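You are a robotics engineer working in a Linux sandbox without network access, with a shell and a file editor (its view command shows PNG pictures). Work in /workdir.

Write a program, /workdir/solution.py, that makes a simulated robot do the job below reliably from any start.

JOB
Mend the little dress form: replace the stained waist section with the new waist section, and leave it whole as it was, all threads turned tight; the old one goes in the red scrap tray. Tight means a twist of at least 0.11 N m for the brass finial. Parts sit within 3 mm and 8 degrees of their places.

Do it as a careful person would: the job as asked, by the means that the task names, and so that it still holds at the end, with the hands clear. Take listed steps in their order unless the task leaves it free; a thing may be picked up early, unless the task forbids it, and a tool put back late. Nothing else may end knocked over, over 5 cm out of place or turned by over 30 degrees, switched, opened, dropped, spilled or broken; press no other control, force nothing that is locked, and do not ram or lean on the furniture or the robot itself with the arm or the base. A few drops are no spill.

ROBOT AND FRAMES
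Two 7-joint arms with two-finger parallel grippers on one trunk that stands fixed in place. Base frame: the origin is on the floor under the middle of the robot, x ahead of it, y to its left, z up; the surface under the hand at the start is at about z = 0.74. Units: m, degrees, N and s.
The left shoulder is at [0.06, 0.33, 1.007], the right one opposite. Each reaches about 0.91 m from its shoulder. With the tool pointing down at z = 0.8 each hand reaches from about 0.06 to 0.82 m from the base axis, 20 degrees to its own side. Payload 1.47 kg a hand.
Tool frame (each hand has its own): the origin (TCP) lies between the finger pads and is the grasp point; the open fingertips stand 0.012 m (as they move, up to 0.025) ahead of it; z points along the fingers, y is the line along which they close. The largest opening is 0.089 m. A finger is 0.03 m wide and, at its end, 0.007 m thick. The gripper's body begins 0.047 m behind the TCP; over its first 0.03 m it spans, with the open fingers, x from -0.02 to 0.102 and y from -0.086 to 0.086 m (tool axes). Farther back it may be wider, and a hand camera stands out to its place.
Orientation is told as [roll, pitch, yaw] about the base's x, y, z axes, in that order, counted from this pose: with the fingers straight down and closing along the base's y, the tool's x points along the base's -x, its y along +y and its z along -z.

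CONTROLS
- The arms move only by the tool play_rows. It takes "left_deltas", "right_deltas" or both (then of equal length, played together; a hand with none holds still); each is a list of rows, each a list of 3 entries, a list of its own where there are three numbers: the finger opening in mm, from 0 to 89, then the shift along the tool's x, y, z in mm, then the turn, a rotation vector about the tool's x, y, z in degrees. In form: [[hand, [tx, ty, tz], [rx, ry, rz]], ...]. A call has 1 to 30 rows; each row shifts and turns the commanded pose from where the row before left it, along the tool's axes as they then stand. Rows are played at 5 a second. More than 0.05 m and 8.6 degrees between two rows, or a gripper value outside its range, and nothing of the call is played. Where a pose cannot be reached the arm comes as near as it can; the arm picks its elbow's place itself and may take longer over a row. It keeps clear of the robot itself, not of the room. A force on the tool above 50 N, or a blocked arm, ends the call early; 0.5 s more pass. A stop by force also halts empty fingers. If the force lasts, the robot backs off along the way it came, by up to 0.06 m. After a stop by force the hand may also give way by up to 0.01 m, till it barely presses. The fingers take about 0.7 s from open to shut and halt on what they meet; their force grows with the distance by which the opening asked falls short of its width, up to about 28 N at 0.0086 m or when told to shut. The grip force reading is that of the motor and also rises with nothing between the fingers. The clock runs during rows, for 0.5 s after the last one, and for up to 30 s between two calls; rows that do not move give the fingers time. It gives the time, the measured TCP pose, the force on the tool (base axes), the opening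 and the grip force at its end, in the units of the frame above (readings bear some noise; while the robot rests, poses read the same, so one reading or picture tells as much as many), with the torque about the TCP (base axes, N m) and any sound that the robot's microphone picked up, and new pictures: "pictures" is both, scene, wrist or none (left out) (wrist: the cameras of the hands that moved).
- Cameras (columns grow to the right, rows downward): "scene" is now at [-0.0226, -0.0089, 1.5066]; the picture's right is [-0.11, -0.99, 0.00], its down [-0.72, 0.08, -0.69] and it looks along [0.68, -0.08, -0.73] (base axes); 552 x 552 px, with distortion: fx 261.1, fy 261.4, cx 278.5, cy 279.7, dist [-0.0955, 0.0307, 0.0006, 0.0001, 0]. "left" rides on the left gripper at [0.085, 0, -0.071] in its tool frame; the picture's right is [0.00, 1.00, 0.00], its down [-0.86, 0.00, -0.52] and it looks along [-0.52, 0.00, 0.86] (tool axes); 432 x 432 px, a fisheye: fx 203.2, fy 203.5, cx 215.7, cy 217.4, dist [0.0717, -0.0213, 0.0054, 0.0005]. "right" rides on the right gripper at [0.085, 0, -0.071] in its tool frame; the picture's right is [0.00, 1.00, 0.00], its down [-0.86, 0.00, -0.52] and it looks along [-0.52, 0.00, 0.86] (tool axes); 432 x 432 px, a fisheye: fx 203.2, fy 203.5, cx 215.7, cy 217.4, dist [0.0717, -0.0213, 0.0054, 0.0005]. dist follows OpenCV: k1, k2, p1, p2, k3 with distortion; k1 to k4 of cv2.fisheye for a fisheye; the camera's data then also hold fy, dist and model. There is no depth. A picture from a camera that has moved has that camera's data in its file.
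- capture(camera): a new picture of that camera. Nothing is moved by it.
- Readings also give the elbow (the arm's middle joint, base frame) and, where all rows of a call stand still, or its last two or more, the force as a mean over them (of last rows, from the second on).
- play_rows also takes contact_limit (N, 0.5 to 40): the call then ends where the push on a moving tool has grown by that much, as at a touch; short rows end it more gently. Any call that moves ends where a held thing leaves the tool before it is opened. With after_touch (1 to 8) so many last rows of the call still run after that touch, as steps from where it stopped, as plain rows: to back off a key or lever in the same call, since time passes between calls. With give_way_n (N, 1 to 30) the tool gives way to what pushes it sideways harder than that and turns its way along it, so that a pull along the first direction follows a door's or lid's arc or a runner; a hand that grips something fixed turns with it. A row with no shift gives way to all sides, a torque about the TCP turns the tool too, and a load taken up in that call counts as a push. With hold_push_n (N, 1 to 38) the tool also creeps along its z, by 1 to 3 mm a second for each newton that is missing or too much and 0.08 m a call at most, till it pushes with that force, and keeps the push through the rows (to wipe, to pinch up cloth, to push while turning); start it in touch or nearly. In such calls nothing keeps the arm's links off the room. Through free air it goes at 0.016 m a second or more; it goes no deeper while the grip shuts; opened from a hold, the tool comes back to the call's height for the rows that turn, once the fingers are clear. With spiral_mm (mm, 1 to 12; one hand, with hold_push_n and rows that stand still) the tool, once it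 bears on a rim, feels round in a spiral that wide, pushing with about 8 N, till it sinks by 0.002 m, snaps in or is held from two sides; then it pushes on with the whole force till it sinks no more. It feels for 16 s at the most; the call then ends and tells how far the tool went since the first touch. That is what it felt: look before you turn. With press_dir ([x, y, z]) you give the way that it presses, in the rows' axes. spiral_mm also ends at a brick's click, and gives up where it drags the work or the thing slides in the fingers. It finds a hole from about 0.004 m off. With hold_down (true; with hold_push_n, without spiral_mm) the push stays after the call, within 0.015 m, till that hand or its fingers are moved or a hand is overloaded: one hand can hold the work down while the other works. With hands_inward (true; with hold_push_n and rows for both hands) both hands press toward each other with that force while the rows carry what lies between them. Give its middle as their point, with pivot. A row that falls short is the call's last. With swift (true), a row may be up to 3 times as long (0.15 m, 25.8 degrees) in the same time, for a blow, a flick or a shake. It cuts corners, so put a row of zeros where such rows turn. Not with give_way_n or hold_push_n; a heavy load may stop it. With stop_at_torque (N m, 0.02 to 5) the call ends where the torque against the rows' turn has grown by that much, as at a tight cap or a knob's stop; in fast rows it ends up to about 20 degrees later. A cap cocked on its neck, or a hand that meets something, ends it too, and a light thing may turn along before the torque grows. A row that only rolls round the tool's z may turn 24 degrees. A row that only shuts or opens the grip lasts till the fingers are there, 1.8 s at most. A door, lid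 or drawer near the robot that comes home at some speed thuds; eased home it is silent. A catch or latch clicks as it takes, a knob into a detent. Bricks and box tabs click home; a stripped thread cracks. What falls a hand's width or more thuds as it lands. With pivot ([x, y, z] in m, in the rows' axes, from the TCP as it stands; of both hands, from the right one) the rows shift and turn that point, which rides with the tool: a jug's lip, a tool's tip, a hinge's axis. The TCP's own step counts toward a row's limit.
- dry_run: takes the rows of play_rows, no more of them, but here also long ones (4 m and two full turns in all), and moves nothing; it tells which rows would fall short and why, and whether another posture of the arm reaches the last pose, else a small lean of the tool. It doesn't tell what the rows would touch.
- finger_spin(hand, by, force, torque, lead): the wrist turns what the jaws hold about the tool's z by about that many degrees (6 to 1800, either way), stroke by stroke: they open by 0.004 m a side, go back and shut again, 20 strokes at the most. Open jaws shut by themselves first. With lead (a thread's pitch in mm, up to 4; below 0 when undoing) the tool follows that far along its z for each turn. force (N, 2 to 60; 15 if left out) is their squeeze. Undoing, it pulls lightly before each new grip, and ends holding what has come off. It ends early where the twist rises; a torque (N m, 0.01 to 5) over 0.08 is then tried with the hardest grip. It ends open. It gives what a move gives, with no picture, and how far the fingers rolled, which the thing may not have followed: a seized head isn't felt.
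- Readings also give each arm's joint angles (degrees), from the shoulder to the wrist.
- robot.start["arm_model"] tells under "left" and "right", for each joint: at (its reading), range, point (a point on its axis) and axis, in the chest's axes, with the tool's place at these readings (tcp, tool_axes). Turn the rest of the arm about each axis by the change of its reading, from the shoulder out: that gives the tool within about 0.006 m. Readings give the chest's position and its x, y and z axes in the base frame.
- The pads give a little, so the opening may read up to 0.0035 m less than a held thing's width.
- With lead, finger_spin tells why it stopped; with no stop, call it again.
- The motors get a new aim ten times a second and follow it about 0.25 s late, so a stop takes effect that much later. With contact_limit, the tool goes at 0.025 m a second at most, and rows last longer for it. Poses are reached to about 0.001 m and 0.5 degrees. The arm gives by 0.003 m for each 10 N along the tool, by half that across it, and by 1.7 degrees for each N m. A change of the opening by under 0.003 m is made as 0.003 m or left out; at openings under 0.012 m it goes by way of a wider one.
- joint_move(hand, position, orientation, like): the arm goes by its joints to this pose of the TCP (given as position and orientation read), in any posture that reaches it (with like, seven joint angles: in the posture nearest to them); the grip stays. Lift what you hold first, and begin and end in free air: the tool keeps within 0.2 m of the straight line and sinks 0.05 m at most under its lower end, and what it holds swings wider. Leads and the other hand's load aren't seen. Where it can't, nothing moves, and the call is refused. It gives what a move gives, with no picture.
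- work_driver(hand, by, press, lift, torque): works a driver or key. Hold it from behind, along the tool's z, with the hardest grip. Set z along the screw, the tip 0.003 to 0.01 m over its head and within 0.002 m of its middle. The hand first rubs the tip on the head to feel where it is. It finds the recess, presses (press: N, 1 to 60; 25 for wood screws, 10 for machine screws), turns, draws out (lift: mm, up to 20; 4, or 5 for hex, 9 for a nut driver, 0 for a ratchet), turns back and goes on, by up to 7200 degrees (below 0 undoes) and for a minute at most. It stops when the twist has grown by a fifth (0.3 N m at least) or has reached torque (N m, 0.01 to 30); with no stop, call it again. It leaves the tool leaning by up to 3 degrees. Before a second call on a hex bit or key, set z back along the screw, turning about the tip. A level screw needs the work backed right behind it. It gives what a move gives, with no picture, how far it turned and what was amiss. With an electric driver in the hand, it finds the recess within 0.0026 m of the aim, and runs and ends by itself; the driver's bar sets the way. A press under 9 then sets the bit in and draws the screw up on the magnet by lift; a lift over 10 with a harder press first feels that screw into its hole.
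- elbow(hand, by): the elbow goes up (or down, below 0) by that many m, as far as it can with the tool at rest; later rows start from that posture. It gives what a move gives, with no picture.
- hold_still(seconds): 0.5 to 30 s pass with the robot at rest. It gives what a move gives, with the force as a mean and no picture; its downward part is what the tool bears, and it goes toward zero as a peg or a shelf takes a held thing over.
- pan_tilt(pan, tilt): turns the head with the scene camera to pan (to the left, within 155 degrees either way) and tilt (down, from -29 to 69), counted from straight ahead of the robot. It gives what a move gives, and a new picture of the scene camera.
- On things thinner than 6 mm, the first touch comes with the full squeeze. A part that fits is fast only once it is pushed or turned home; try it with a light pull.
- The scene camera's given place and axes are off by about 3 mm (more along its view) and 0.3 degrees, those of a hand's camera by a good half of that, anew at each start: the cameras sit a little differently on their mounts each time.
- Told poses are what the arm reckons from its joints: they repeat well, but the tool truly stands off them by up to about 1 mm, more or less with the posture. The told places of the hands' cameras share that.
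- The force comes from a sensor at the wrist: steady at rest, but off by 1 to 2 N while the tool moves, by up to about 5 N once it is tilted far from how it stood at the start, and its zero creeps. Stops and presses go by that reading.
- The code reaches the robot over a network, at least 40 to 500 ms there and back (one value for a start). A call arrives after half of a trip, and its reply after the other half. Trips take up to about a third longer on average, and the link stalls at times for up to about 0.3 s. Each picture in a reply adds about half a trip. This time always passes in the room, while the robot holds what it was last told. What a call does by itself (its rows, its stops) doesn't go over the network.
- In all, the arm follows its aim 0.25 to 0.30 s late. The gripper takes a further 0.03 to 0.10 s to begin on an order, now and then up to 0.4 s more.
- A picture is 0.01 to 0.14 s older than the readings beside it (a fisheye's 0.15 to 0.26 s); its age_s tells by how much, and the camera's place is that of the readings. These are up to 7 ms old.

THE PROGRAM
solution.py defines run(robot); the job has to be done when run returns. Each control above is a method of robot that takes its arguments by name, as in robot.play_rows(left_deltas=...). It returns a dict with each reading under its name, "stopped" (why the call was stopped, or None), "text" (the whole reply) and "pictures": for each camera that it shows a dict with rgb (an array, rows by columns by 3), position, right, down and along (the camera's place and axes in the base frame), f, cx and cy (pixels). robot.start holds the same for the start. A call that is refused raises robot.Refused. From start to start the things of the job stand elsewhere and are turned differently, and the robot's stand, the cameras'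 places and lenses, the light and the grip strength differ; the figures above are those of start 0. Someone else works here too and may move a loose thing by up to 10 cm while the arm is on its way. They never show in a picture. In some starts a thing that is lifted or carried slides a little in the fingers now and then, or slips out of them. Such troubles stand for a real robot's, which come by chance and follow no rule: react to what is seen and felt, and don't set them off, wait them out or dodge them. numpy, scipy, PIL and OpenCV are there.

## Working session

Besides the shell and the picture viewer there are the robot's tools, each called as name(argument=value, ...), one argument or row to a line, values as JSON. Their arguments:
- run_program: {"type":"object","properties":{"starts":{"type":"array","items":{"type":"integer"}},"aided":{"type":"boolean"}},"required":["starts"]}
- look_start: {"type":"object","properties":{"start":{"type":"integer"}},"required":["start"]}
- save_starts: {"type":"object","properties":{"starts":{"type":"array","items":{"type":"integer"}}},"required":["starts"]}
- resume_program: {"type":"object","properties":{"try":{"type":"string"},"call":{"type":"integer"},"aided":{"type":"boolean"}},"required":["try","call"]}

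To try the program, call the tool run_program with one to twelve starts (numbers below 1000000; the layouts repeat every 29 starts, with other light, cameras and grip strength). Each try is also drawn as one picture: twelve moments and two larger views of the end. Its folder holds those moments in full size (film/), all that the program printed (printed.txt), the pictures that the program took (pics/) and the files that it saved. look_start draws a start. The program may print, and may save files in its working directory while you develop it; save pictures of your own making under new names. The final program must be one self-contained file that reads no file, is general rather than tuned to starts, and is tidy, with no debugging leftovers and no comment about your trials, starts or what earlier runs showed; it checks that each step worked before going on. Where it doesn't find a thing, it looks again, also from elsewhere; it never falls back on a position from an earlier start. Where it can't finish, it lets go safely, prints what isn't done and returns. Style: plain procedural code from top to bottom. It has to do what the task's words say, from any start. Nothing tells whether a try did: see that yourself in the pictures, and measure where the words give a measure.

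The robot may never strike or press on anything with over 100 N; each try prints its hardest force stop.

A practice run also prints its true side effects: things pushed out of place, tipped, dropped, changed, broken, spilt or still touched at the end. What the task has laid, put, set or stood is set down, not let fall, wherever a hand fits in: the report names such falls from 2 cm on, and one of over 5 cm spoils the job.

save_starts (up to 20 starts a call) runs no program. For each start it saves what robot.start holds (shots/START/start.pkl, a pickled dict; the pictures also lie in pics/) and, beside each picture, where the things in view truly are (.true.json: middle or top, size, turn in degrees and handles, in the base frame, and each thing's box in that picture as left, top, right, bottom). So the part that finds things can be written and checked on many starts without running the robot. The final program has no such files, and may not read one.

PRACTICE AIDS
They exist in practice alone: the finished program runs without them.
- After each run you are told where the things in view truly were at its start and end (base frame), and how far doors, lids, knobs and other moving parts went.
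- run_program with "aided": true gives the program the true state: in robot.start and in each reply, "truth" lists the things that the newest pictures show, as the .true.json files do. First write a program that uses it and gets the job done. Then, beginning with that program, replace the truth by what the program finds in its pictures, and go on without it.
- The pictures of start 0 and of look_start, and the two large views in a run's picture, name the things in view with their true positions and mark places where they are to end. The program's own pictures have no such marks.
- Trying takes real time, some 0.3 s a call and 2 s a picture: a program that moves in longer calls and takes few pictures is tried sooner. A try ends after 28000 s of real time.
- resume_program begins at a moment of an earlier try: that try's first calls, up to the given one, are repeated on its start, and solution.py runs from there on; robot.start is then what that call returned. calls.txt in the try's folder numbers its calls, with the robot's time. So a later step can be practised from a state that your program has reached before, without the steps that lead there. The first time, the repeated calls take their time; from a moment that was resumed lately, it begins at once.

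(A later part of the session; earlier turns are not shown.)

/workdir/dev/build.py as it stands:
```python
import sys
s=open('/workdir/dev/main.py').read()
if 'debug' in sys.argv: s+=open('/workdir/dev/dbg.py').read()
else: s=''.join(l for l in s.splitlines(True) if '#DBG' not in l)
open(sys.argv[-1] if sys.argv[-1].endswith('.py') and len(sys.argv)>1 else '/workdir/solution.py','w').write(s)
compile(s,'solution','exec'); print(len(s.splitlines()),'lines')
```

```bash
cd /workdir && python3 dev/build.py debug && cat dev/dbg.py && ls runs | tail -5 && cat tmp/endview.py && cat tmp/seq.py
```

```text
1581 lines

# ---------------------------------------------------------------- development only
import traceback, pickle, time
np.set_printoptions(precision=4, suppress=True, linewidth=200)
_LOG = []; _TRUTH = {}; _F = []
def _full(n): return {'finial': 'brass finial', 'neck': 'neck block', 'form': 'dress form foot', 'old waist': 'stained waist section'}.get(n, n + ' section')
def say(*a, loud=False):
    if not _F: _F.append(open('log.txt', 'w'))
    s = ' '.join(str(x) for x in ('%.0f' % READING['t'],) + a).replace('np.float64', '').replace('array', '')
    _F[0].write(s + '\n'); _F[0].flush()
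    if loud: print(s[:30])
def state(h):
    p, f, t = hand_pose(h)
    return '%s%s %.0f/%.0f F%s M%s g%.1f' % (h[0], p, f, t, READING[h + '_ft_force'], READING[h + '_moment'], gap(h))
def describe(pose):
    return None if pose is None else '%s yaw %.0f up %.2f' % (pose[0], bearing(pose[1][:, 0 if abs(pose[1][2, 2]) > 0.7 else 2]), pose[1][2, 2])
def true(n, pose):
    t = _TRUTH.get(_full(n))
    if not t or pose is None: return ''
    c = np.array(t['centre'])
    if n == 'form': e = (pose[0] - c)[:2]
    else: e = centre_of(n, (pose[0], turned(t['yaw']) if pose[1] is None else pose[1])) - c
    return '| err %s true yaw %s tilt %s%s' % ((e * 1000).round(1), t['yaw'], t['tilt'], '' if t['when'] > READING['t'] - 2 else ' old')
def true_finial():
    t, f = _TRUTH.get('brass finial'), _TRUTH.get('dress form foot')
    return '| %s %s form %s %s' % (t['centre'], t['yaw'], f['centre'][:2], f['yaw']) if t and f else ''
def record(h, options):
    tr = READING.get('truth')
    for t in (tr['things'] if isinstance(tr, dict) else tr) or []:
        if 'centre' in t and 'tilt' in t and (READING.get('pictures') or t['name'] not in _TRUTH): _TRUTH[t['name']] = dict(t, when=READING['t'])
    s = READING.get('stopped'); heard = [l for l in READING.get('text', '').split('\n') if 'heard' in l]
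    if (s and 'as much as was asked' not in s and 'sank' not in s) or heard: say('   TEXT', s, heard)
    _LOG.append(dict(hand=h, now={k: v for k, v in READING.items() if k not in ('pictures', 'truth', 'arm_model')}, pics=READING.get('pictures'), truth=dict(_TRUTH),
                     options=options, grip=dict(GRIP), lens={k: dict(v) for k, v in LENS.items()}, held=dict(HELD), place=dict(PLACE), form=dict(FORM, parts=list(FORM.get('parts', [])))))
    READING.pop('truth', None)
def close_log():
    say('END'); pickle.dump(dict(log=_LOG, bench=BENCH), open('log.pkl', 'wb'))
078_start4004
079_start4004
080_start4004
081_start4004
082_start4009
import sys, glob, json, numpy as np, cv2
from PIL import Image, ImageDraw
sys.path.insert(0,'/workdir')
import solution as S
ends=eval(sys.argv[2])
tiles=[]
for start,(fx,fy,tx,ty) in ends.items():
    d=f'runs/{sys.argv[1]}_start{start}/pics'
    f=sorted(glob.glob(d+'/*.json'))[-1]
    v={k:np.array(x,float) for k,x in json.load(open(f)).items() if k not in('model',)}
    im=Image.open(f[:-5]+'.png').convert('RGB')
    p=S.project(v,np.array([[fx,fy,0.74],[fx,fy,1.01],[tx-.08,ty-.08,.74],[tx+.08,ty+.08,.74],[tx-.08,ty+.08,.74],[tx+.08,ty-.08,.74],[fx,fy+.07,.8]]))
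    c=(p.min(0)+p.max(0))/2; r=np.ptp(p,axis=0).max()/2+12
    t=im.crop((int(c[0]-r),int(c[1]-r),int(c[0]+r),int(c[1]+r))).resize((400,400),Image.LANCZOS)
    ImageDraw.Draw(t).text((4,4),str(start),fill=(255,255,0))
    tiles.append(t)
M=Image.new('RGB',(1600,400*((len(tiles)+3)//4)))
for i,t in enumerate(tiles): M.paste(t,(400*(i%4),400*(i//4)))
M.save('tmp/ends.png')
import sys, glob, json, numpy as np
for d in sorted(sum((glob.glob('runs/'+a+'_start*') for a in sys.argv[1:]),[])):
    fs=sorted(glob.glob(d+'/pics/*.json'))[3:]
    out=[]
    for f in fs:
        v=json.load(open(f)); p=v['position']; a=v['along']
        out.append((int(f.split('/')[-1][:3]),p,a))
    high=[n for n,p,a in out if abs(p[2]-1.16)<0.006]
    print(d,len(fs),'pictures; overviews at',high)
```

run_program(
  starts=[4013,4014,4015,4016,4017,4018,4019,4020,4021,4022,4023,4037],
)

```text
start 4013: the program ran to its end; ended at 1302 s after 650 calls; force stops 0; side effects: none; picture: runs/083_start4013/film.png
truly, at the start (base frame, m): dress form foot middle [0.665, -0.023, 0.86], turned -74.0 degrees; seat section middle [0.668, -0.022, 0.806], turned -74.0 degrees; hip section middle [0.667, -0.022, 0.828], turned -74.0 degrees; new waist section middle [0.58, 0.143, 0.755], turned -86.0 degrees; rib section middle [0.663, -0.024, 0.872], turned -74.0 degrees; bust section middle [0.661, -0.024, 0.894], turned -74.0 degrees; chest section middle [0.662, -0.024, 0.916], turned -74.0 degrees; shoulder section middle [0.666, -0.023, 0.938], turned -74.0 degrees; neck block middle [0.665, -0.023, 0.959], turned -74.0 degrees; brass finial middle [0.665, -0.023, 0.986], turned -74.0 degrees; stained waist section middle [0.666, -0.023, 0.85], turned -74.0 degrees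; red scrap tray top [0.486, -0.202, 0.744], turned -109.0 degrees
truly, at the end (base frame, m): dress form foot middle [0.666, -0.023, 0.86], turned -74.0 degrees; seat section middle [0.669, -0.022, 0.806], turned -77.0 degrees; hip section middle [0.669, -0.022, 0.828], turned -77.0 degrees; new waist section middle [0.667, -0.022, 0.85], turned -74.0 degrees; rib section middle [0.663, -0.023, 0.872], turned -75.0 degrees; bust section middle [0.662, -0.024, 0.894], turned -74.0 degrees; chest section middle [0.663, -0.023, 0.916], turned -73.0 degrees; shoulder section middle [0.667, -0.022, 0.938], turned -74.0 degrees; neck block middle [0.666, -0.022, 0.959], turned -75.0 degrees; brass finial middle [0.666, -0.023, 0.986], turned -28.0 degrees; stained waist section middle [0.488, -0.203, 0.755], turned -46.0 degrees; red scrap tray top [0.486, -0.203, 0.744], turned -109.0 degrees
The dress form is mended; its finial bore a twist of 0.34 N m.

start 4014: the program ran to its end; ended at 967 s after 488 calls; force stops 0; side effects: none; picture: runs/083_start4014/film.png
truly, at the start (base frame, m): dress form foot middle [0.646, 0.121, 0.86], turned -53.0 degrees; seat section middle [0.648, 0.123, 0.806], turned -53.0 degrees; hip section middle [0.648, 0.123, 0.828], turned -53.0 degrees; new waist section middle [0.54, 0.312, 0.755], turned -84.0 degrees; rib section middle [0.644, 0.119, 0.872], turned -53.0 degrees; bust section middle [0.642, 0.118, 0.894], turned -53.0 degrees; chest section middle [0.643, 0.119, 0.916], turned -53.0 degrees; shoulder section middle [0.647, 0.121, 0.938], turned -53.0 degrees; neck block middle [0.646, 0.121, 0.959], turned -53.0 degrees; brass finial middle [0.646, 0.121, 0.986], turned -53.0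 degrees; stained waist section middle [0.646, 0.121, 0.85], turned -53.0 degrees; red scrap tray top [0.571, -0.056, 0.744], turned -90.0 degrees
truly, at the end (base frame, m): dress form foot middle [0.645, 0.123, 0.86], turned -51.0 degrees; seat section middle [0.647, 0.124, 0.806], turned -51.0 degrees; hip section middle [0.647, 0.124, 0.828], turned -51.0 degrees; new waist section middle [0.645, 0.123, 0.85], turned -51.0 degrees; rib section middle [0.643, 0.121, 0.872], turned -51.0 degrees; bust section middle [0.641, 0.12, 0.894], turned -50.0 degrees; chest section middle [0.642, 0.12, 0.916], turned -51.0 degrees; shoulder section middle [0.645, 0.123, 0.938], turned -49.0 degrees; neck block middle [0.644, 0.122, 0.959], turned -50.0 degrees; brass finial middle [0.645, 0.123, 0.986], turned -40.0 degrees; stained waist section middle [0.571, -0.054, 0.755], turned -31.0 degrees; red scrap tray top [0.571, -0.057, 0.744], turned -90.0 degrees
The dress form is mended; its finial bore a twist of 0.23 N m.

start 4015: the program ran to its end; ended at 771 s after 495 calls; force stops 0; side effects: none; picture: runs/083_start4015/film.png
truly, at the start (base frame, m): dress form foot middle [0.499, 0.154, 0.86], turned -87.0 degrees; seat section middle [0.502, 0.154, 0.806], turned -87.0 degrees; hip section middle [0.502, 0.154, 0.828], turned -87.0 degrees; new waist section middle [0.538, 0.352, 0.755], turned -106.0 degrees; rib section middle [0.497, 0.153, 0.872], turned -87.0 degrees; bust section middle [0.495, 0.153, 0.894], turned -87.0 degrees; chest section middle [0.496, 0.153, 0.916], turned -87.0 degrees; shoulder section middle [0.5, 0.153, 0.938], turned -87.0 degrees; neck block middle [0.499, 0.153, 0.959], turned -87.0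 degrees; brass finial middle [0.499, 0.154, 0.986], turned -87.0 degrees; stained waist section middle [0.5, 0.154, 0.85], turned -87.0 degrees; red scrap tray top [0.534, -0.012, 0.744], turned -89.0 degrees; green spares tray middle [0.537, 0.352, 0.746], turned -106.0 degrees
truly, at the end (base frame, m): dress form foot middle [0.498, 0.155, 0.86], turned -84.0 degrees; seat section middle [0.501, 0.155, 0.806], turned -84.0 degrees; hip section middle [0.501, 0.155, 0.828], turned -84.0 degrees; new waist section middle [0.499, 0.155, 0.85], turned -84.0 degrees; rib section middle [0.496, 0.154, 0.872], turned -84.0 degrees; bust section middle [0.494, 0.154, 0.894], turned -84.0 degrees; chest section middle [0.495, 0.154, 0.916], turned -84.0 degrees; shoulder section middle [0.499, 0.155, 0.938], turned -85.0 degrees; neck block middle [0.499, 0.155, 0.959], turned -85.0 degrees; brass finial middle [0.498, 0.155, 0.986], turned -84.0 degrees; stained waist section middle [0.531, -0.014, 0.755], turned -16.0 degrees; red scrap tray top [0.534, -0.012, 0.744], turned -89.0 degrees
The dress form is mended; its finial bore a twist of 0.23 N m.

start 4016: the program ran to its end; ended at 1021 s after 520 calls; force stops 0; side effects: none; picture: runs/083_start4016/film.png
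truly, at the start (base frame, m): dress form foot middle [0.602, 0.111, 0.86], turned -68.0 degrees; seat section middle [0.604, 0.112, 0.806], turned -68.0 degrees; hip section middle [0.604, 0.112, 0.828], turned -68.0 degrees; new waist section middle [0.54, 0.283, 0.755], turned -83.0 degrees; rib section middle [0.599, 0.11, 0.872], turned -69.0 degrees; bust section middle [0.598, 0.109, 0.894], turned -69.0 degrees; chest section middle [0.599, 0.11, 0.916], turned -69.0 degrees; shoulder section middle [0.603, 0.111, 0.938], turned -69.0 degrees; neck block middle [0.602, 0.111, 0.959], turned -69.0 degrees; brass finial middle [0.602, 0.111, 0.986], turned -68.0 degrees; stained waist section middle [0.602, 0.111, 0.85], turned -69.0 degrees; red scrap tray top [0.55, -0.065, 0.744], turned -90.0 degrees
truly, at the end (base frame, m): dress form foot middle [0.601, 0.113, 0.86], turned -67.0 degrees; seat section middle [0.603, 0.113, 0.806], turned -67.0 degrees; hip section middle [0.603, 0.113, 0.828], turned -67.0 degrees; new waist section middle [0.601, 0.113, 0.85], turned -67.0 degrees; rib section middle [0.598, 0.112, 0.872], turned -67.0 degrees; bust section middle [0.597, 0.111, 0.894], turned -66.0 degrees; chest section middle [0.598, 0.111, 0.916], turned -67.0 degrees; shoulder section middle [0.601, 0.113, 0.938], turned -68.0 degrees; neck block middle [0.601, 0.113, 0.959], turned -67.0 degrees; brass finial middle [0.601, 0.113, 0.986], turned -60.0 degrees; stained waist section middle [0.55, -0.063, 0.755], turned -31.0 degrees; red scrap tray top [0.55, -0.065, 0.744], turned -90.0 degrees
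The dress form is mended; its finial bore a twist of 0.30 N m.

start 4017: the program ran to its end; ended at 1093 s after 655 calls; force stops 0; side effects: none; picture: runs/083_start4017/film.png
truly, at the start (base frame, m): dress form foot middle [0.72, 0.172, 0.86], turned -112.0 degrees; seat section middle [0.722, 0.171, 0.806], turned -112.0 degrees; hip section middle [0.722, 0.172, 0.828], turned -112.0 degrees; new waist section middle [0.588, 0.337, 0.755], turned -90.0 degrees; rib section middle [0.717, 0.173, 0.872], turned -112.0 degrees; bust section middle [0.716, 0.174, 0.894], turned -112.0 degrees; chest section middle [0.717, 0.174, 0.916], turned -112.0 degrees; shoulder section middle [0.72, 0.172, 0.938], turned -112.0 degrees; neck block middle [0.72, 0.172, 0.959], turned -112.0 degrees; brass finial middle [0.72, 0.172, 0.986], turned -112.0 degrees; stained waist section middle [0.72, 0.172, 0.85], turned -112.0 degrees; red scrap tray top [0.525, 0.049, 0.744], turned -108.0 degrees
truly, at the end (base frame, m): dress form foot middle [0.72, 0.174, 0.86], turned -110.0 degrees; seat section middle [0.722, 0.173, 0.806], turned -110.0 degrees; hip section middle [0.722, 0.173, 0.828], turned -110.0 degrees; new waist section middle [0.721, 0.174, 0.85], turned -110.0 degrees; rib section middle [0.718, 0.175, 0.872], turned -110.0 degrees; bust section middle [0.716, 0.175, 0.894], turned -111.0 degrees; chest section middle [0.717, 0.175, 0.916], turned -113.0 degrees; shoulder section middle [0.721, 0.174, 0.938], turned -112.0 degrees; neck block middle [0.721, 0.174, 0.959], turned -111.0 degrees; brass finial middle [0.72, 0.174, 0.986], turned -74.0 degrees; stained waist section middle [0.522, 0.048, 0.755], turned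 -109.0 degrees; red scrap tray top [0.526, 0.049, 0.744], turned -108.0 degrees
278 BINDS r[0.7179 0.1616 1.00
303 EASE
The dress form is mended; its finial bore a twist of 0.38 N m.

start 4018: the program ran to its end; ended at 776 s after 489 calls; force stops 0; side effects: none; picture: runs/083_start4018/film.png
truly, at the start (base frame, m): dress form foot middle [0.637, 0.109, 0.86], turned -89.0 degrees; seat section middle [0.64, 0.109, 0.806], turned -89.0 degrees; hip section middle [0.64, 0.109, 0.828], turned -89.0 degrees; new waist section middle [0.538, 0.271, 0.755], turned -86.0 degrees; rib section middle [0.635, 0.109, 0.872], turned -89.0 degrees; bust section middle [0.633, 0.109, 0.894], turned -89.0 degrees; chest section middle [0.634, 0.109, 0.916], turned -89.0 degrees; shoulder section middle [0.638, 0.109, 0.938], turned -89.0 degrees; neck block middle [0.637, 0.109, 0.959], turned -89.0 degrees; brass finial middle [0.637, 0.109, 0.986], turned -89.0 degrees; stained waist section middle [0.638, 0.109, 0.85], turned -89.0 degrees; red scrap tray top [0.549, -0.049, 0.744], turned -93.0 degrees
truly, at the end (base frame, m): dress form foot middle [0.637, 0.109, 0.86], turned -89.0 degrees; seat section middle [0.64, 0.109, 0.806], turned -89.0 degrees; hip section middle [0.64, 0.109, 0.828], turned -89.0 degrees; new waist section middle [0.637, 0.109, 0.85], turned -89.0 degrees; rib section middle [0.634, 0.109, 0.872], turned -89.0 degrees; bust section middle [0.633, 0.109, 0.894], turned -88.0 degrees; chest section middle [0.634, 0.109, 0.916], turned -87.0 degrees; shoulder section middle [0.638, 0.109, 0.938], turned -87.0 degrees; neck block middle [0.637, 0.109, 0.959], turned -86.0 degrees; brass finial middle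 [0.637, 0.109, 0.986], turned -83.0 degrees; stained waist section middle [0.549, -0.049, 0.755], turned -45.0 degrees; red scrap tray top [0.55, -0.049, 0.744], turned -93.0 degrees
The dress form is mended; its finial bore a twist of 0.28 N m.

start 4019: the program ran to its end; ended at 832 s after 482 calls; force stops 0; side effects: none; picture: runs/083_start4019/film.png
truly, at the start (base frame, m): dress form foot middle [0.662, 0.176, 0.86], turned -80.0 degrees; seat section middle [0.664, 0.177, 0.806], turned -80.0 degrees; hip section middle [0.664, 0.177, 0.828], turned -80.0 degrees; new waist section middle [0.533, 0.365, 0.755], turned -91.0 degrees; rib section middle [0.659, 0.176, 0.872], turned -80.0 degrees; bust section middle [0.657, 0.175, 0.894], turned -80.0 degrees; chest section middle [0.658, 0.175, 0.916], turned -80.0 degrees; shoulder section middle [0.662, 0.176, 0.938], turned -80.0 degrees; neck block middle [0.662, 0.176, 0.959], turned -80.0 degrees; brass finial middle [0.662, 0.176, 0.986], turned -80.0 degrees; stained waist section middle [0.662, 0.176, 0.85], turned -80.0 degrees; red scrap tray top [0.499, 0.026, 0.744], turned -79.0 degrees
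truly, at the end (base frame, m): dress form foot middle [0.662, 0.177, 0.86], turned -79.0 degrees; seat section middle [0.664, 0.177, 0.806], turned -80.0 degrees; hip section middle [0.664, 0.177, 0.828], turned -80.0 degrees; new waist section middle [0.662, 0.177, 0.85], turned -80.0 degrees; rib section middle [0.659, 0.176, 0.872], turned -79.0 degrees; bust section middle [0.657, 0.176, 0.894], turned -80.0 degrees; chest section middle [0.658, 0.176, 0.916], turned -79.0 degrees; shoulder section middle [0.662, 0.177, 0.938], turned -78.0 degrees; neck block middle [0.662, 0.177, 0.959], turned -78.0 degrees; brass finial middle [0.662, 0.177, 0.986], turned -70.0 degrees; stained waist section middle [0.499, 0.027, 0.755], turned -76.0 degrees; red scrap tray top [0.5, 0.025, 0.744], turned -79.0 degrees
The dress form is mended; its finial bore a twist of 0.22 N m.

start 4020: the program ran to its end; ended at 768 s after 504 calls; force stops 0; side effects: none; picture: runs/083_start4020/film.png
truly, at the start (base frame, m): dress form foot middle [0.62, 0.17, 0.86], turned -129.0 degrees; seat section middle [0.622, 0.168, 0.806], turned -129.0 degrees; hip section middle [0.622, 0.168, 0.828], turned -129.0 degrees; new waist section middle [0.593, 0.345, 0.755], turned -86.0 degrees; rib section middle [0.618, 0.171, 0.872], turned -129.0 degrees; bust section middle [0.617, 0.172, 0.894], turned -129.0 degrees; chest section middle [0.618, 0.172, 0.916], turned -129.0 degrees; shoulder section middle [0.621, 0.169, 0.938], turned -129.0 degrees; neck block middle [0.62, 0.169, 0.959], turned -129.0 degrees; brass finial middle [0.62, 0.169, 0.986], turned -129.0 degrees; stained waist section middle [0.621, 0.169, 0.85], turned -129.0 degrees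; red scrap tray top [0.584, -0.012, 0.744], turned -92.0 degrees
truly, at the end (base frame, m): dress form foot middle [0.62, 0.169, 0.86], turned -129.0 degrees; seat section middle [0.623, 0.168, 0.806], turned -130.0 degrees; hip section middle [0.622, 0.168, 0.828], turned -130.0 degrees; new waist section middle [0.62, 0.169, 0.85], turned -129.0 degrees; rib section middle [0.618, 0.172, 0.872], turned -129.0 degrees; bust section middle [0.617, 0.173, 0.894], turned -129.0 degrees; chest section middle [0.618, 0.172, 0.916], turned -129.0 degrees; shoulder section middle [0.621, 0.169, 0.938], turned -129.0 degrees; neck block middle [0.621, 0.169, 0.959], turned -129.0 degrees; brass finial middle [0.62, 0.169, 0.986], turned -119.0 degrees; stained waist section middle [0.581, -0.013, 0.755], turned -109.0 degrees; red scrap tray top [0.585, -0.012, 0.744], turned -92.0 degrees
The dress form is mended; its finial bore a twist of 0.27 N m.

start 4021: the program ran to its end; ended at 847 s after 510 calls; force stops 0; side effects: none; picture: runs/083_start4021/film.png
truly, at the start (base frame, m): dress form foot middle [0.661, 0.148, 0.86], turned -103.0 degrees; seat section middle [0.663, 0.148, 0.806], turned -103.0 degrees; hip section middle [0.663, 0.148, 0.828], turned -103.0 degrees; new waist section middle [0.652, 0.34, 0.755], turned -58.0 degrees; rib section middle [0.658, 0.149, 0.872], turned -103.0 degrees; bust section middle [0.656, 0.149, 0.894], turned -103.0 degrees; chest section middle [0.658, 0.149, 0.916], turned -103.0 degrees; shoulder section middle [0.662, 0.148, 0.938], turned -103.0 degrees; neck block middle [0.661, 0.148, 0.959], turned -103.0 degrees; brass finial middle [0.661, 0.148, 0.986], turned -103.0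 degrees; stained waist section middle [0.661, 0.148, 0.85], turned -103.0 degrees; red scrap tray top [0.65, -0.015, 0.744], turned -90.0 degrees
truly, at the end (base frame, m): dress form foot middle [0.661, 0.148, 0.86], turned -103.0 degrees; seat section middle [0.663, 0.147, 0.806], turned -104.0 degrees; hip section middle [0.663, 0.147, 0.828], turned -104.0 degrees; new waist section middle [0.661, 0.148, 0.85], turned -104.0 degrees; rib section middle [0.659, 0.149, 0.872], turned -103.0 degrees; bust section middle [0.657, 0.149, 0.894], turned -103.0 degrees; chest section middle [0.658, 0.149, 0.916], turned -103.0 degrees; shoulder section middle [0.662, 0.148, 0.938], turned -103.0 degrees; neck block middle [0.662, 0.148, 0.959], turned -103.0 degrees; brass finial middle [0.661, 0.148, 0.986], turned -93.0 degrees; stained waist section middle [0.646, -0.017, 0.755], turned -124.0 degrees; red scrap tray top [0.651, -0.014, 0.744], turned -90.0 degrees
The dress form is mended; its finial bore a twist of 0.24 N m.

start 4022: the program ran to its end; ended at 1000 s after 544 calls; force stops 0; side effects: none; picture: runs/083_start4022/film.png
truly, at the start (base frame, m): dress form foot middle [0.677, 0.121, 0.86], turned -53.0 degrees; seat section middle [0.679, 0.122, 0.806], turned -53.0 degrees; hip section middle [0.679, 0.122, 0.828], turned -53.0 degrees; new waist section middle [0.661, 0.308, 0.755], turned -82.0 degrees; rib section middle [0.675, 0.119, 0.872], turned -53.0 degrees; bust section middle [0.674, 0.118, 0.894], turned -53.0 degrees; chest section middle [0.675, 0.118, 0.916], turned -53.0 degrees; shoulder section middle [0.678, 0.121, 0.938], turned -53.0 degrees; neck block middle [0.678, 0.121, 0.959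], turned -53.0 degrees; brass finial middle [0.677, 0.121, 0.986], turned -53.0 degrees; stained waist section middle [0.678, 0.121, 0.85], turned -53.0 degrees; red scrap tray top [0.601, -0.064, 0.744], turned -85.0 degrees
truly, at the end (base frame, m): dress form foot middle [0.677, 0.122, 0.86], turned -52.0 degrees; seat section middle [0.679, 0.123, 0.806], turned -52.0 degrees; hip section middle [0.679, 0.123, 0.828], turned -52.0 degrees; new waist section middle [0.677, 0.122, 0.85], turned -52.0 degrees; rib section middle [0.675, 0.12, 0.872], turned -52.0 degrees; bust section middle [0.673, 0.119, 0.894], turned -53.0 degrees; chest section middle [0.674, 0.119, 0.916], turned -52.0 degrees; shoulder section middle [0.677, 0.122, 0.938], turned -52.0 degrees; neck block middle [0.676, 0.121, 0.959], turned -52.0 degrees; brass finial middle [0.677, 0.122, 0.986], turned -65.0 degrees; stained waist section middle [0.603, -0.063, 0.755], turned -30.0 degrees; red scrap tray top [0.601, -0.064, 0.744], turned -85.0 degrees
760 SLIP finial l[ 0.3699 -0.3
760 RECOVER finial [ 0.3699 -0
The dress form is mended; its finial bore a twist of 0.25 N m.

start 4023: the program ran to its end; ended at 934 s after 525 calls; force stops 0; side effects: none; picture: runs/083_start4023/film.png
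truly, at the start (base frame, m): dress form foot middle [0.515, 0.076, 0.86], turned -74.0 degrees; seat section middle [0.517, 0.077, 0.806], turned -74.0 degrees; hip section middle [0.517, 0.077, 0.828], turned -74.0 degrees; new waist section middle [0.533, 0.246, 0.755], turned -92.0 degrees; rib section middle [0.512, 0.075, 0.872], turned -74.0 degrees; bust section middle [0.51, 0.075, 0.894], turned -74.0 degrees; chest section middle [0.511, 0.075, 0.916], turned -74.0 degrees; shoulder section middle [0.515, 0.076, 0.938], turned -74.0 degrees; neck block middle [0.515, 0.076, 0.959], turned -74.0 degrees; brass finial middle [0.515, 0.076, 0.986], turned -74.0 degrees; stained waist section middle [0.515, 0.076, 0.85], turned -74.0 degrees; red scrap tray top [0.484, -0.113, 0.744], turned -77.0 degrees
truly, at the end (base frame, m): dress form foot middle [0.514, 0.079, 0.86], turned -72.0 degrees; seat section middle [0.516, 0.079, 0.806], turned -73.0 degrees; hip section middle [0.516, 0.079, 0.828], turned -73.0 degrees; new waist section middle [0.514, 0.079, 0.85], turned -73.0 degrees; rib section middle [0.511, 0.078, 0.872], turned -72.0 degrees; bust section middle [0.509, 0.078, 0.894], turned -72.0 degrees; chest section middle [0.51, 0.078, 0.916], turned -71.0 degrees; shoulder section middle [0.514, 0.079, 0.938], turned -72.0 degrees; neck block middle [0.514, 0.078, 0.959], turned -72.0 degrees; brass finial middle [0.514, 0.079, 0.986], turned -67.0 degrees; stained waist section middle [0.484, -0.112, 0.755], turned -15.0 degrees; red scrap tray top [0.484, -0.113, 0.744], turned -77.0 degrees
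617 SLIP shoulder l[ 0.32   -0
617 RECOVER shoulder [ 0.32   
The dress form is mended; its finial bore a twist of 0.26 N m.

start 4037: the program ran to its end; ended at 954 s after 510 calls; force stops 0; side effects: none; picture: runs/083_start4037/film.png
truly, at the start (base frame, m): dress form foot middle [0.634, 0.175, 0.86], turned -132.0 degrees; seat section middle [0.635, 0.173, 0.806], turned -132.0 degrees; hip section middle [0.635, 0.173, 0.828], turned -132.0 degrees; new waist section middle [0.545, 0.349, 0.755], turned -87.0 degrees; rib section middle [0.631, 0.177, 0.872], turned -132.0 degrees; bust section middle [0.63, 0.178, 0.894], turned -132.0 degrees; chest section middle [0.631, 0.177, 0.916], turned -132.0 degrees; shoulder section middle [0.634, 0.174, 0.938], turned -132.0 degrees; neck block middle [0.634, 0.175, 0.959], turned -132.0 degrees; brass finial middle [0.634, 0.175, 0.986], turned -132.0 degrees; stained waist section middle [0.634, 0.175, 0.85], turned -132.0 degrees; red scrap tray top [0.572, -0.007, 0.744], turned -86.0 degrees
truly, at the end (base frame, m): dress form foot middle [0.634, 0.175, 0.86], turned -132.0 degrees; seat section middle [0.636, 0.173, 0.806], turned -132.0 degrees; hip section middle [0.636, 0.173, 0.828], turned -132.0 degrees; new waist section middle [0.634, 0.174, 0.85], turned -131.0 degrees; rib section middle [0.632, 0.177, 0.872], turned -131.0 degrees; bust section middle [0.63, 0.178, 0.894], turned -132.0 degrees; chest section middle [0.631, 0.178, 0.916], turned -132.0 degrees; shoulder section middle [0.634, 0.175, 0.938], turned -131.0 degrees; neck block middle [0.634, 0.175, 0.959], turned -132.0 degrees; brass finial middle [0.634, 0.175, 0.986], turned -124.0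 degrees; stained waist section middle [0.569, -0.008, 0.755], turned -124.0 degrees; red scrap tray top [0.572, -0.006, 0.744], turned -86.0 degrees
The dress form is mended; its finial bore a twist of 0.28 N m.
```

```bash
cd /workdir && for s in 4013 4017 4014 4022; do echo == $s; grep -E 'strokes|tighten|centre|EASE|BINDS' runs/083_start$s/log.txt | cut -c1-230; grep -E ' screw ' runs/083_start$s/log.txt | cut -c1-170 | (head -5; echo ...; tail -5); done; cat dev/res.py; ls -t dev/*.py | head; 
```

```text
== 4013
35 strokes 20 55 26.90549314790118
54 centre [ 0.6659 -0.0231  0.0029  0.0016] 
992 centre [ 0.6659 -0.0241  0.0032  0.002 ] 
1267 tighten [-0.04  0.13  0.18  0.24  0.34] r[ 0.666  -0.023   1.0015] 44/20 F[-0.3, -0.3, 4.0] M[-0.06, -0.14, 0.36] g27.2
1288 centre [ 0.6669 -0.0229  0.003   0.0016] 
1004 screw 5.4 True r[ 0.6655 -0.0232  1.0063] -28/20 F[-2.3, 1.0, 1.3] M[0.1, 0.0, 0.01] g27.6 
1016 screw 5.1 True r[ 0.6657 -0.0233  1.0057] -28/20 F[-3.4, -0.9, 2.7] M[0.1, 0.0, 0.04] g27.6 
1030 screw 4.8 True r[ 0.6654 -0.0233  1.0051] -28/20 F[-3.2, 0.4, 2.0] M[-0.06, 0.08, 0.03] g27.6 
1042 screw 4.5 True r[ 0.6654 -0.0232  1.005 ] -28/20 F[-0.7, 1.5, 2.2] M[-0.03, 0.02, 0.03] g27.6 
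1055 screw 4.2 True r[ 0.6654 -0.0236  1.0053] -28/20 F[-0.9, 2.5, -0.8] M[0.09, 0.01, 0.03] g27.9 
...
== 4017
24 strokes 20 55 -13.715122229827184
40 centre [0.7196 0.1707 0.0025 0.0006] 
278 BINDS r[0.7179 0.1616 1.0011] 69/60 F[0.4, -1.6, 0.4] M[-0.07, -0.04, -0.07] g27.7
303 centre [0.7202 0.1705 0.0028 0.0012] 
303 EASE
827 centre [0.7211 0.1706 0.0025 0.0009] 
1059 tighten [-0.03  0.11  0.19  0.12  0.22  0.38] l[0.7205 0.172  1.0015] -3/20 F[2.0, -0.6, 4.2] M[-0.07, 0.04, 0.36] g27.4
1076 centre [0.7205 0.1725 0.0021 0.0009] 
836 screw 5.7 True l[0.7212 0.1703 1.0064] -69/20 F[-0.4, -2.1, 2.4] M[-0.01, 0.02, -0.04] g28.1 
846 screw 5.4 True l[0.7213 0.1702 1.0057] -69/20 F[-0.3, -1.4, 2.7] M[0.01, 0.04, -0.01] g28.1 
856 screw 5.0 True l[0.721  0.1704 1.0057] -69/20 F[1.9, -1.1, 2.5] M[-0.07, -0.03, -0.03] g28.1 
868 screw 4.7 True l[0.7212 0.1703 1.0051] -69/20 F[-0.6, -1.8, 2.5] M[-0.04, 0.06, -0.04] g28.1 
879 screw 4.4 True l[0.7211 0.1703 1.0057] -69/20 F[0.9, -2.5, 0.2] M[-0.08, -0.03, -0.02] g28.1 
...
== 4014
24 strokes 0 120 -19.79473776129862
40 centre [0.6457 0.1212 0.0021 0.0011] 
793 centre [0.6443 0.1226 0.0023 0.0003] 
928 tighten [-0.03  0.12  0.16  0.19  0.23] l[0.6441 0.1225 0.9977] -3/0 F[1.7, -0.9, 4.8] M[-0.04, 0.02, 0.23] g27.6
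946 centre [0.6444 0.1228 0.0021 0.0003] 
805 screw 5.5 True l[0.645  0.1234 1.002 ] -140/-0 F[0.9, 1.3, 1.6] M[0.08, 0.06, -0.02] g27.6 
819 screw 4.8 True l[0.6445 0.1229 1.0023] -140/-0 F[1.8, 0.7, 3.0] M[0.07, 0.1, -0.01] g27.6 
830 screw 4.1 True l[0.6446 0.1227 1.001 ] -140/-0 F[2.5, 1.2, 0.0] M[0.08, 0.07, 0.01] g27.9 
839 screw 3.5 True l[0.6446 0.1229 1.0007] -140/0 F[2.6, 1.4, 2.5] M[0.08, 0.04, 0.02] g27.6 
852 screw 2.8 True l[0.6445 0.123  0.9991] -140/-0 F[3.0, 0.3, 0.0] M[0.12, -0.02, 0.02] g27.6 
...
== 4022
23 strokes 0 120 -18.905007804818727
37 centre [0.6778 0.1204 0.0019 0.0006] 
841 centre [ 0.6773  0.1212  0.003  -0.0002] 
964 tighten [0.03 0.09 0.15 0.19 0.25] l[0.6772 0.1211 0.9976] -2/0 F[-0.1, -1.1, 5.3] M[0.14, -0.04, 0.26] g27.6
981 centre [ 0.6776  0.1214  0.0028 -0.0002] 
851 screw 6.0 True l[0.677  0.1211 1.0034] -139/-0 F[-2.4, -2.8, 2.1] M[0.2, -0.07, 0.02] g27.6 
863 screw 5.3 True l[0.6767 0.121  1.0025] -139/1 F[-0.5, -3.9, 2.1] M[0.17, 0.01, 0.01] g27.6 
875 screw 4.7 True l[0.6778 0.1216 1.0012] -139/-0 F[0.0, 0.5, 1.5] M[0.19, 0.03, 0.02] g27.6 
886 screw 4.0 True l[0.6771 0.1214 1.0016] -139/-0 F[1.4, 1.0, 2.4] M[0.16, 0.03, 0.02] g27.6 
897 screw 3.3 True l[0.6772 0.1212 1.0005] -139/-0 F[1.1, 0.8, 0.0] M[0.14, 0.02, 0.03] g27.6 
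...
"""python3 dev/res.py script.py RUN:T [RUN:T ...]  -> solution.py that restores the program state at that moment (chosen by robot.start t) and runs script's go(robot)"""
import sys,pickle,base64,zlib
states={}
for a in sys.argv[2:]:
    run,t=a.split(':'); D=pickle.load(open(f'/workdir/runs/{run}/log.pkl','rb'))
    i=min(range(len(D['log'])),key=lambda i:abs(D['log'][i]['now']['t']-float(t))); e=D['log'][i]
    calls=[l.split() for l in open(f'/workdir/runs/{run}/calls.txt') if l[0].isdigit()]
    c=min(calls,key=lambda l:abs(float(l[1])-e['now']['t']))
    states[e['now']['t']]=dict({k:e[k] for k in('lens','held','place','form','truth')},bench=D['bench'],grip=e.get('grip'),first={'left_joint angles':[65.7,-22.1,-25.0,108.3,-9.1,91.8,-137.8],'right_joint angles':[62.0,-24.6,-22.8,113.1,-9.3,89.8,-138.9]})
    print(run,'t',e['now']['t'],'call',c)
s=open('/workdir/dev/main.py').read()+open('/workdir/dev/dbg.py').read()+open(sys.argv[1]).read()
s+='''
import base64,zlib
def run(robot):
    st=pickle.loads(zlib.decompress(base64.b64decode(%r)))
    e=st[min(st,key=lambda t:abs(t-robot.start['t']))]
    READING.update(robot.start)
    for d,k in((LENS,'lens'),(HELD,'held'),(PLACE,'place'),(FORM,'form'),(BENCH,'bench'),(_TRUTH,'truth')): d.update(e[k])
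    GRIP.update(e['grip'] or {h:(max(SHAPE[HELD[h][0]]['width']-16,13) if h in HELD else gap(h)) for h in SIDE})
    BENCH['knocks']=0; robot.start.update(e['first'])
    try: go(robot)
    except Exception: say('CRASH',traceback.format_exc()); print(traceback.format_exc()[-400:])
    close_log()
'''%base64.b64encode(zlib.compress(pickle.dumps(states)))
open('/workdir/solution.py','w').write(s)
dev/main_083.py
dev/sol.py
dev/main.py
dev/z6.py
dev/y5.py
dev/z5.py
dev/y4.py
dev/z4.py
dev/main_076.py
dev/z3.py
```

```bash
cd /workdir && for f in $(ls -t dev/z*.py dev/y*.py | head -6); do echo "=== $f"; head -50 $f; done; ls runs | tail -30
```

```text
=== dev/z6.py
import ed; from ed import *
rep('NECK_FACETS = 16','NECK_FACETS = 12')
done()
=== dev/y5.py
def go(robot):
    hand = BENCH['carrier']
    def neck():
        look(robot, hand); t = _TRUTH['neck block']; return t['yaw'], np.array(t['centre'])
    GRIP[hand] = 53.0
    for offset in (0, 4, 8, 11, 15, 19, 22, 26, 30, 34, 38, 42, -4, -8, -15):
        yaw, centre = neck()
        heading = 90 + (yaw + offset - 90 + 45) % 90 - 45
        grip = grip_on(hand, 'neck', (at_height(centre, TABLE), np.eye(3)), heading, 60)
        move(robot, hand, raised(grip, 0.05)); move(robot, hand, grip, step=0.01); settle(robot, hand, grip)
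        def rel(): return round((hand_pose(hand)[1] - neck()[0] + 45) % 90 - 45, 1), round(gap(hand), 1)
        out = [rel()]
        set_grip(robot, hand, 13); out.append(rel())
        rise(robot, hand, 0.04)
        move(robot, hand, (grip[0] + [0.05, -0.1, 0.2], heading, 60)); out.append(rel())
        move(robot, hand, raised(grip, 0.04)); out.append(rel())
        move(robot, hand, grip, step=0.01)
        set_grip(robot, hand, 53); rise(robot, hand, 0.05)
        say('OFFSET', offset, out)
=== dev/z5.py
import ed; from ed import *
between('def ways_to_drag(name):','def check_neighbours(robot, name):','''def ways_to_drag(name, distance):
    """Free ways to drag a part: pinched, pushed or pressed on its top. Gives manner, hand, opening and two poses."""
    points, centre = points_of(name, PLACE[name]), centre_of(name, PLACE[name])
    with_part, without_part = height_map(snug=True), height_map(without=name, snug=True)
    levels = {'pinch': points[:, 2].min() + 0.004, 'push': centre[2] - 0.004, 'press': points[:, 2].max()}
    headings = as_if_upright(name, PLACE[name])[1] + np.array([0, 180, 90, 270, 30, 210, 60, 240, 120, 300, 150, 330])
    for manner, way, heading in product(levels, roomy_ways(name), headings):
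        opening = pinch_opening(name, heading) if manner == 'pinch' else 0.0
        behind = ((centre - points) @ way).max() + 0.033 if manner == 'push' else 0
        fingers, place = hand_points(max(opening, 30)), (at_height(centre - behind * way, levels[manner]), np.eye(3))
        for tilt, hand in product((55, 25, 0, -20) if opening <= 89 else (), nearer_hand_first(centre)):
            start = grip_on(hand, name, place, heading, tilt)
            end = start[0] + distance * way, *start[1:]
            if (is_clear(with_part if behind else without_part, fingers, [start])
                    and is_clear(without_part, fingers, poses_along(start, [end], 0.02, 5))):
                yield manner, hand, opening, start, end


def lift_from_tray(robot, name):
    """Pinch a part whichever way there is room and lay it in the row; False if there is no such way."""
    heights, way = height_map(without=name), as_if_upright(name, PLACE[name])[1]
    centre = at_height(centre_of(name, PLACE[name]), points_of(name, PLACE[name])[:, 2].min() + 0.004)
    for tilt, swing, hand in product((0, 25, -20), (0, 90, 30, -30, 60, -60), nearer_hand_first(centre)):
        heading = wrap(2 * (way + swing + 70 * SIDE[hand])) / 2 - 70 * SIDE[hand]
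        opening, grip = pinch_opening(name, heading), grip_on(hand, name, (centre, np.eye(3)), heading, tilt)
        if opening <= 89 and is_clear(heights, hand_points(opening), [grip]):
            GRIP[hand] = opening
            if travel(robot, hand, raised(grip, 0.04), grip):
                move(robot, hand, grip, step=0.004, contact_limit=2.5)
                set_grip(robot, hand, 13)
                say('LIFT', name, opening, grip, state(hand), loud=True)  #DBG
                hold(hand, name, PLACE.pop(name))
                rise(robot, hand, 0.04)
                set_down(robot, hand, row_poses(hand, tilt))
                return True
    return False


def drag_clear(robot, name):
    """Get a part out of a tight corner, or away from the form's foot. A tray may come along, so there it is lifted."""
    in_tray = floor_at(centre_of(name, PLACE[name])) == TRAY_FLOOR
    if in_tray and lift_from_tray(robot, name):
        return
    for manner, hand, opening, start, end in ways_to_drag(name, 0.03 if in_tray else 0.09):
        GRIP[hand] = opening
        if travel(robot, hand, raised(start, 0.03), start, end):
            move(robot, hand, raised(start, -0.01 * (manner == 'press')), step=0.004, contact_limit=2.5)
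            set_grip(robot, hand, min(opening, 13))
            say('DRAG', manner, name, opening, start, end[0], state(hand), loud=True)  #DBG
=== dev/y4.py
def go(robot):
    search(robot, 'finial', hand_pose('left')[0])
    bring(robot, 'finial', 'row')
    print('finial', describe(PLACE['finial']))
    bring(robot, 'neck', 'row')
    finish(robot)
=== dev/z4.py
import ed; from ed import *
# neck facets
rep('''NECK = [(0, 14.1), (10, 14.1), (20, 14.1)]
''','''NECK = [(0, 14.1), (10, 14.1), (20, 14.1)]
NECK_FACETS = 16
''')
rep('''def loose_seat(name):''','''def facing_on_post(name):
    """A part's axes on the post. The neck's go through its flats, as it rolls in a grip on its corners."""
    return turned(180 / NECK_FACETS * SIDE[BENCH['carrier']] * (name == 'neck')) @ FORM['pose'][1]


def loose_seat(name):''')
rep("facing = FORM['pose'][1] if name in ROUND_PARTS else pose[1]","facing = facing_on_post(name) if name in ROUND_PARTS else pose[1]")
rep("heading += wrap(bearing(FORM['pose'][1][:, 0]) - bearing(axes[:, 0]))","heading += wrap(bearing(facing_on_post(name)[:, 0]) - bearing(axes[:, 0]))")
# out of trays
rep("    set_grip(robot, hand, opening_for(name))\n\n\ndef carrying_to","    set_grip(robot, hand, max(opening_for(name), gap(hand) + 18))\n\n\ndef carrying_to")
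rep("""    headings = [-90 * SIDE[hand], -30 * SIDE[hand]] if name in ROUND_PARTS or lead else [heading]
""","""    any_way_round = name in ROUND_PARTS or lead or abs(axes[1, 1]) < 0.9
    headings = [-90 * SIDE[hand], -30 * SIDE[hand]] if any_way_round else [heading]
""")
between('def ways_to_drag(name):','def approach(robot, name):','''def ways_to_drag(name):
    """Free ways to shift a part: pinched, pushed or pressed on its top. Gives manner, hand, opening and two poses.

    From a tray, which would come along, the part is lifted if that can be done.
    """
    points, centre = points_of(name, PLACE[name]), centre_of(name, PLACE[name])
    with_part, without_part = height_map(snug=True), height_map(without=name, snug=True)
    levels = {'pinch': points[:, 2].min() + 0.004, 'push': centre[2] - 0.004, 'press': points[:, 2].max()}
    headings = as_if_upright(name, PLACE[name])[1] + np.array([0, 180, 90, 270, 30, 210, 60, 240, 120, 300, 150, 330])
    in_tray = floor_at(centre) == TRAY_FLOOR
    moves = [('pinch', up(1))] * int(in_tray) + list(product(levels, roomy_ways(name)))
    for (manner, way), heading in product(moves, headings):
        opening = float(np.ptp(points @ towards(heading + 90)) * 1000 + 20) if manner == 'pinch' else 0.0
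        behind = ((centre - points) @ way).max() + 0.033 if manner == 'push' else 0
        fingers, place = hand_points(max(opening, 30)), (at_height(centre - behind * way, levels[manner]), np.eye(3))
        for tilt, hand in product((55, 25, 0, -20) if opening <= 89 else (), nearer_hand_first(centre)):
            start = grip_on(hand, name, place, heading, tilt)
            end = start[0] + (0.04 if in_tray else 0.09) * way, *start[1:]
            if (is_clear(with_part if behind else without_part, fingers, [start])
                    and is_clear(without_part, fingers, poses_along(start, [end], 0.02, 5))):
                yield manner, hand, opening, start, end


def drag_clear(robot, name):
    """Get a part out of a tight corner, or away from the form's foot."""
    for manner, hand, opening, start, end in ways_to_drag(name):
        GRIP[hand] = opening
        if travel(robot, hand, raised(start, 0.03), start, end):
            move(robot, hand, raised(start, -0.01 * (manner == 'press')), step=0.004, contact_limit=2.5)
            set_grip(robot, hand, min(opening, 13))
=== dev/z3.py
import ed; from ed import *
between('def look_closely(robot, pose, from_behind):','def search(robot, name, near):','''def look_closely(robot, point, side):
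    """A close, slanting picture of a place on the table: from this side if there is room, else from another."""
    hand = hand_for(point)
    GRIP[hand] = 89.0
    for heading in (side, side + 25, side - 25, side + 180, -170 * SIDE[hand], -90 * SIDE[hand]):
        for height, distance in ((0.87, 0.06), (0.95, 0.11), (SAFE_HEIGHT, 0.17)):
            viewpoint = at_height(point + distance * towards(heading), height), within_wrist(hand, heading), 0
            if is_clear(height_map(), hand_points(89), [raised(viewpoint, -0.02)]) and travel(robot, hand, viewpoint):
                return look(robot, hand)
    return None


def inspect(robot, name, pose):
    """Look whether the part lies about here, from one side and then the other, till it shows which way round."""
    PLACE.pop(name, None)
    face = -pose[1][:, 1]
    for attempt in range(3):
        view = look_closely(robot, pose[0], bearing(face))
        found, quality = best_of(spot_part(view, name, pose[0], 0.06) if view else ())
        say('inspect', name, describe(found), 'q%.2f' % quality, found and stripe_vote(view, name, found), true(name, found))  #DBG
        if quality > GOOD_FIT:
            pose = PLACE[name] = found
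            if name in ROUND_PARTS or stripe_vote(view, name, pose) > 0:
                break
        elif attempt or not view:
            break
        face = pose[1][:, 1] * np.sign(pose[1][:, 1] @ (pose[0] - view['position']))
    return name in PLACE


''')
done()
075_start4006
075_start4007
075_start4008
075_start4009
075_start4010
075_start4011
075_start4012
076_start4002
076_start4004
076_start4005
076_start4009
076_start4010
077_start4004
078_start4004
079_start4004
080_start4004
081_start4004
082_start4009
083_start4013
083_start4014
083_start4015
083_start4016
083_start4017
083_start4018
083_start4019
083_start4020
083_start4021
083_start4022
083_start4023
083_start4037
```

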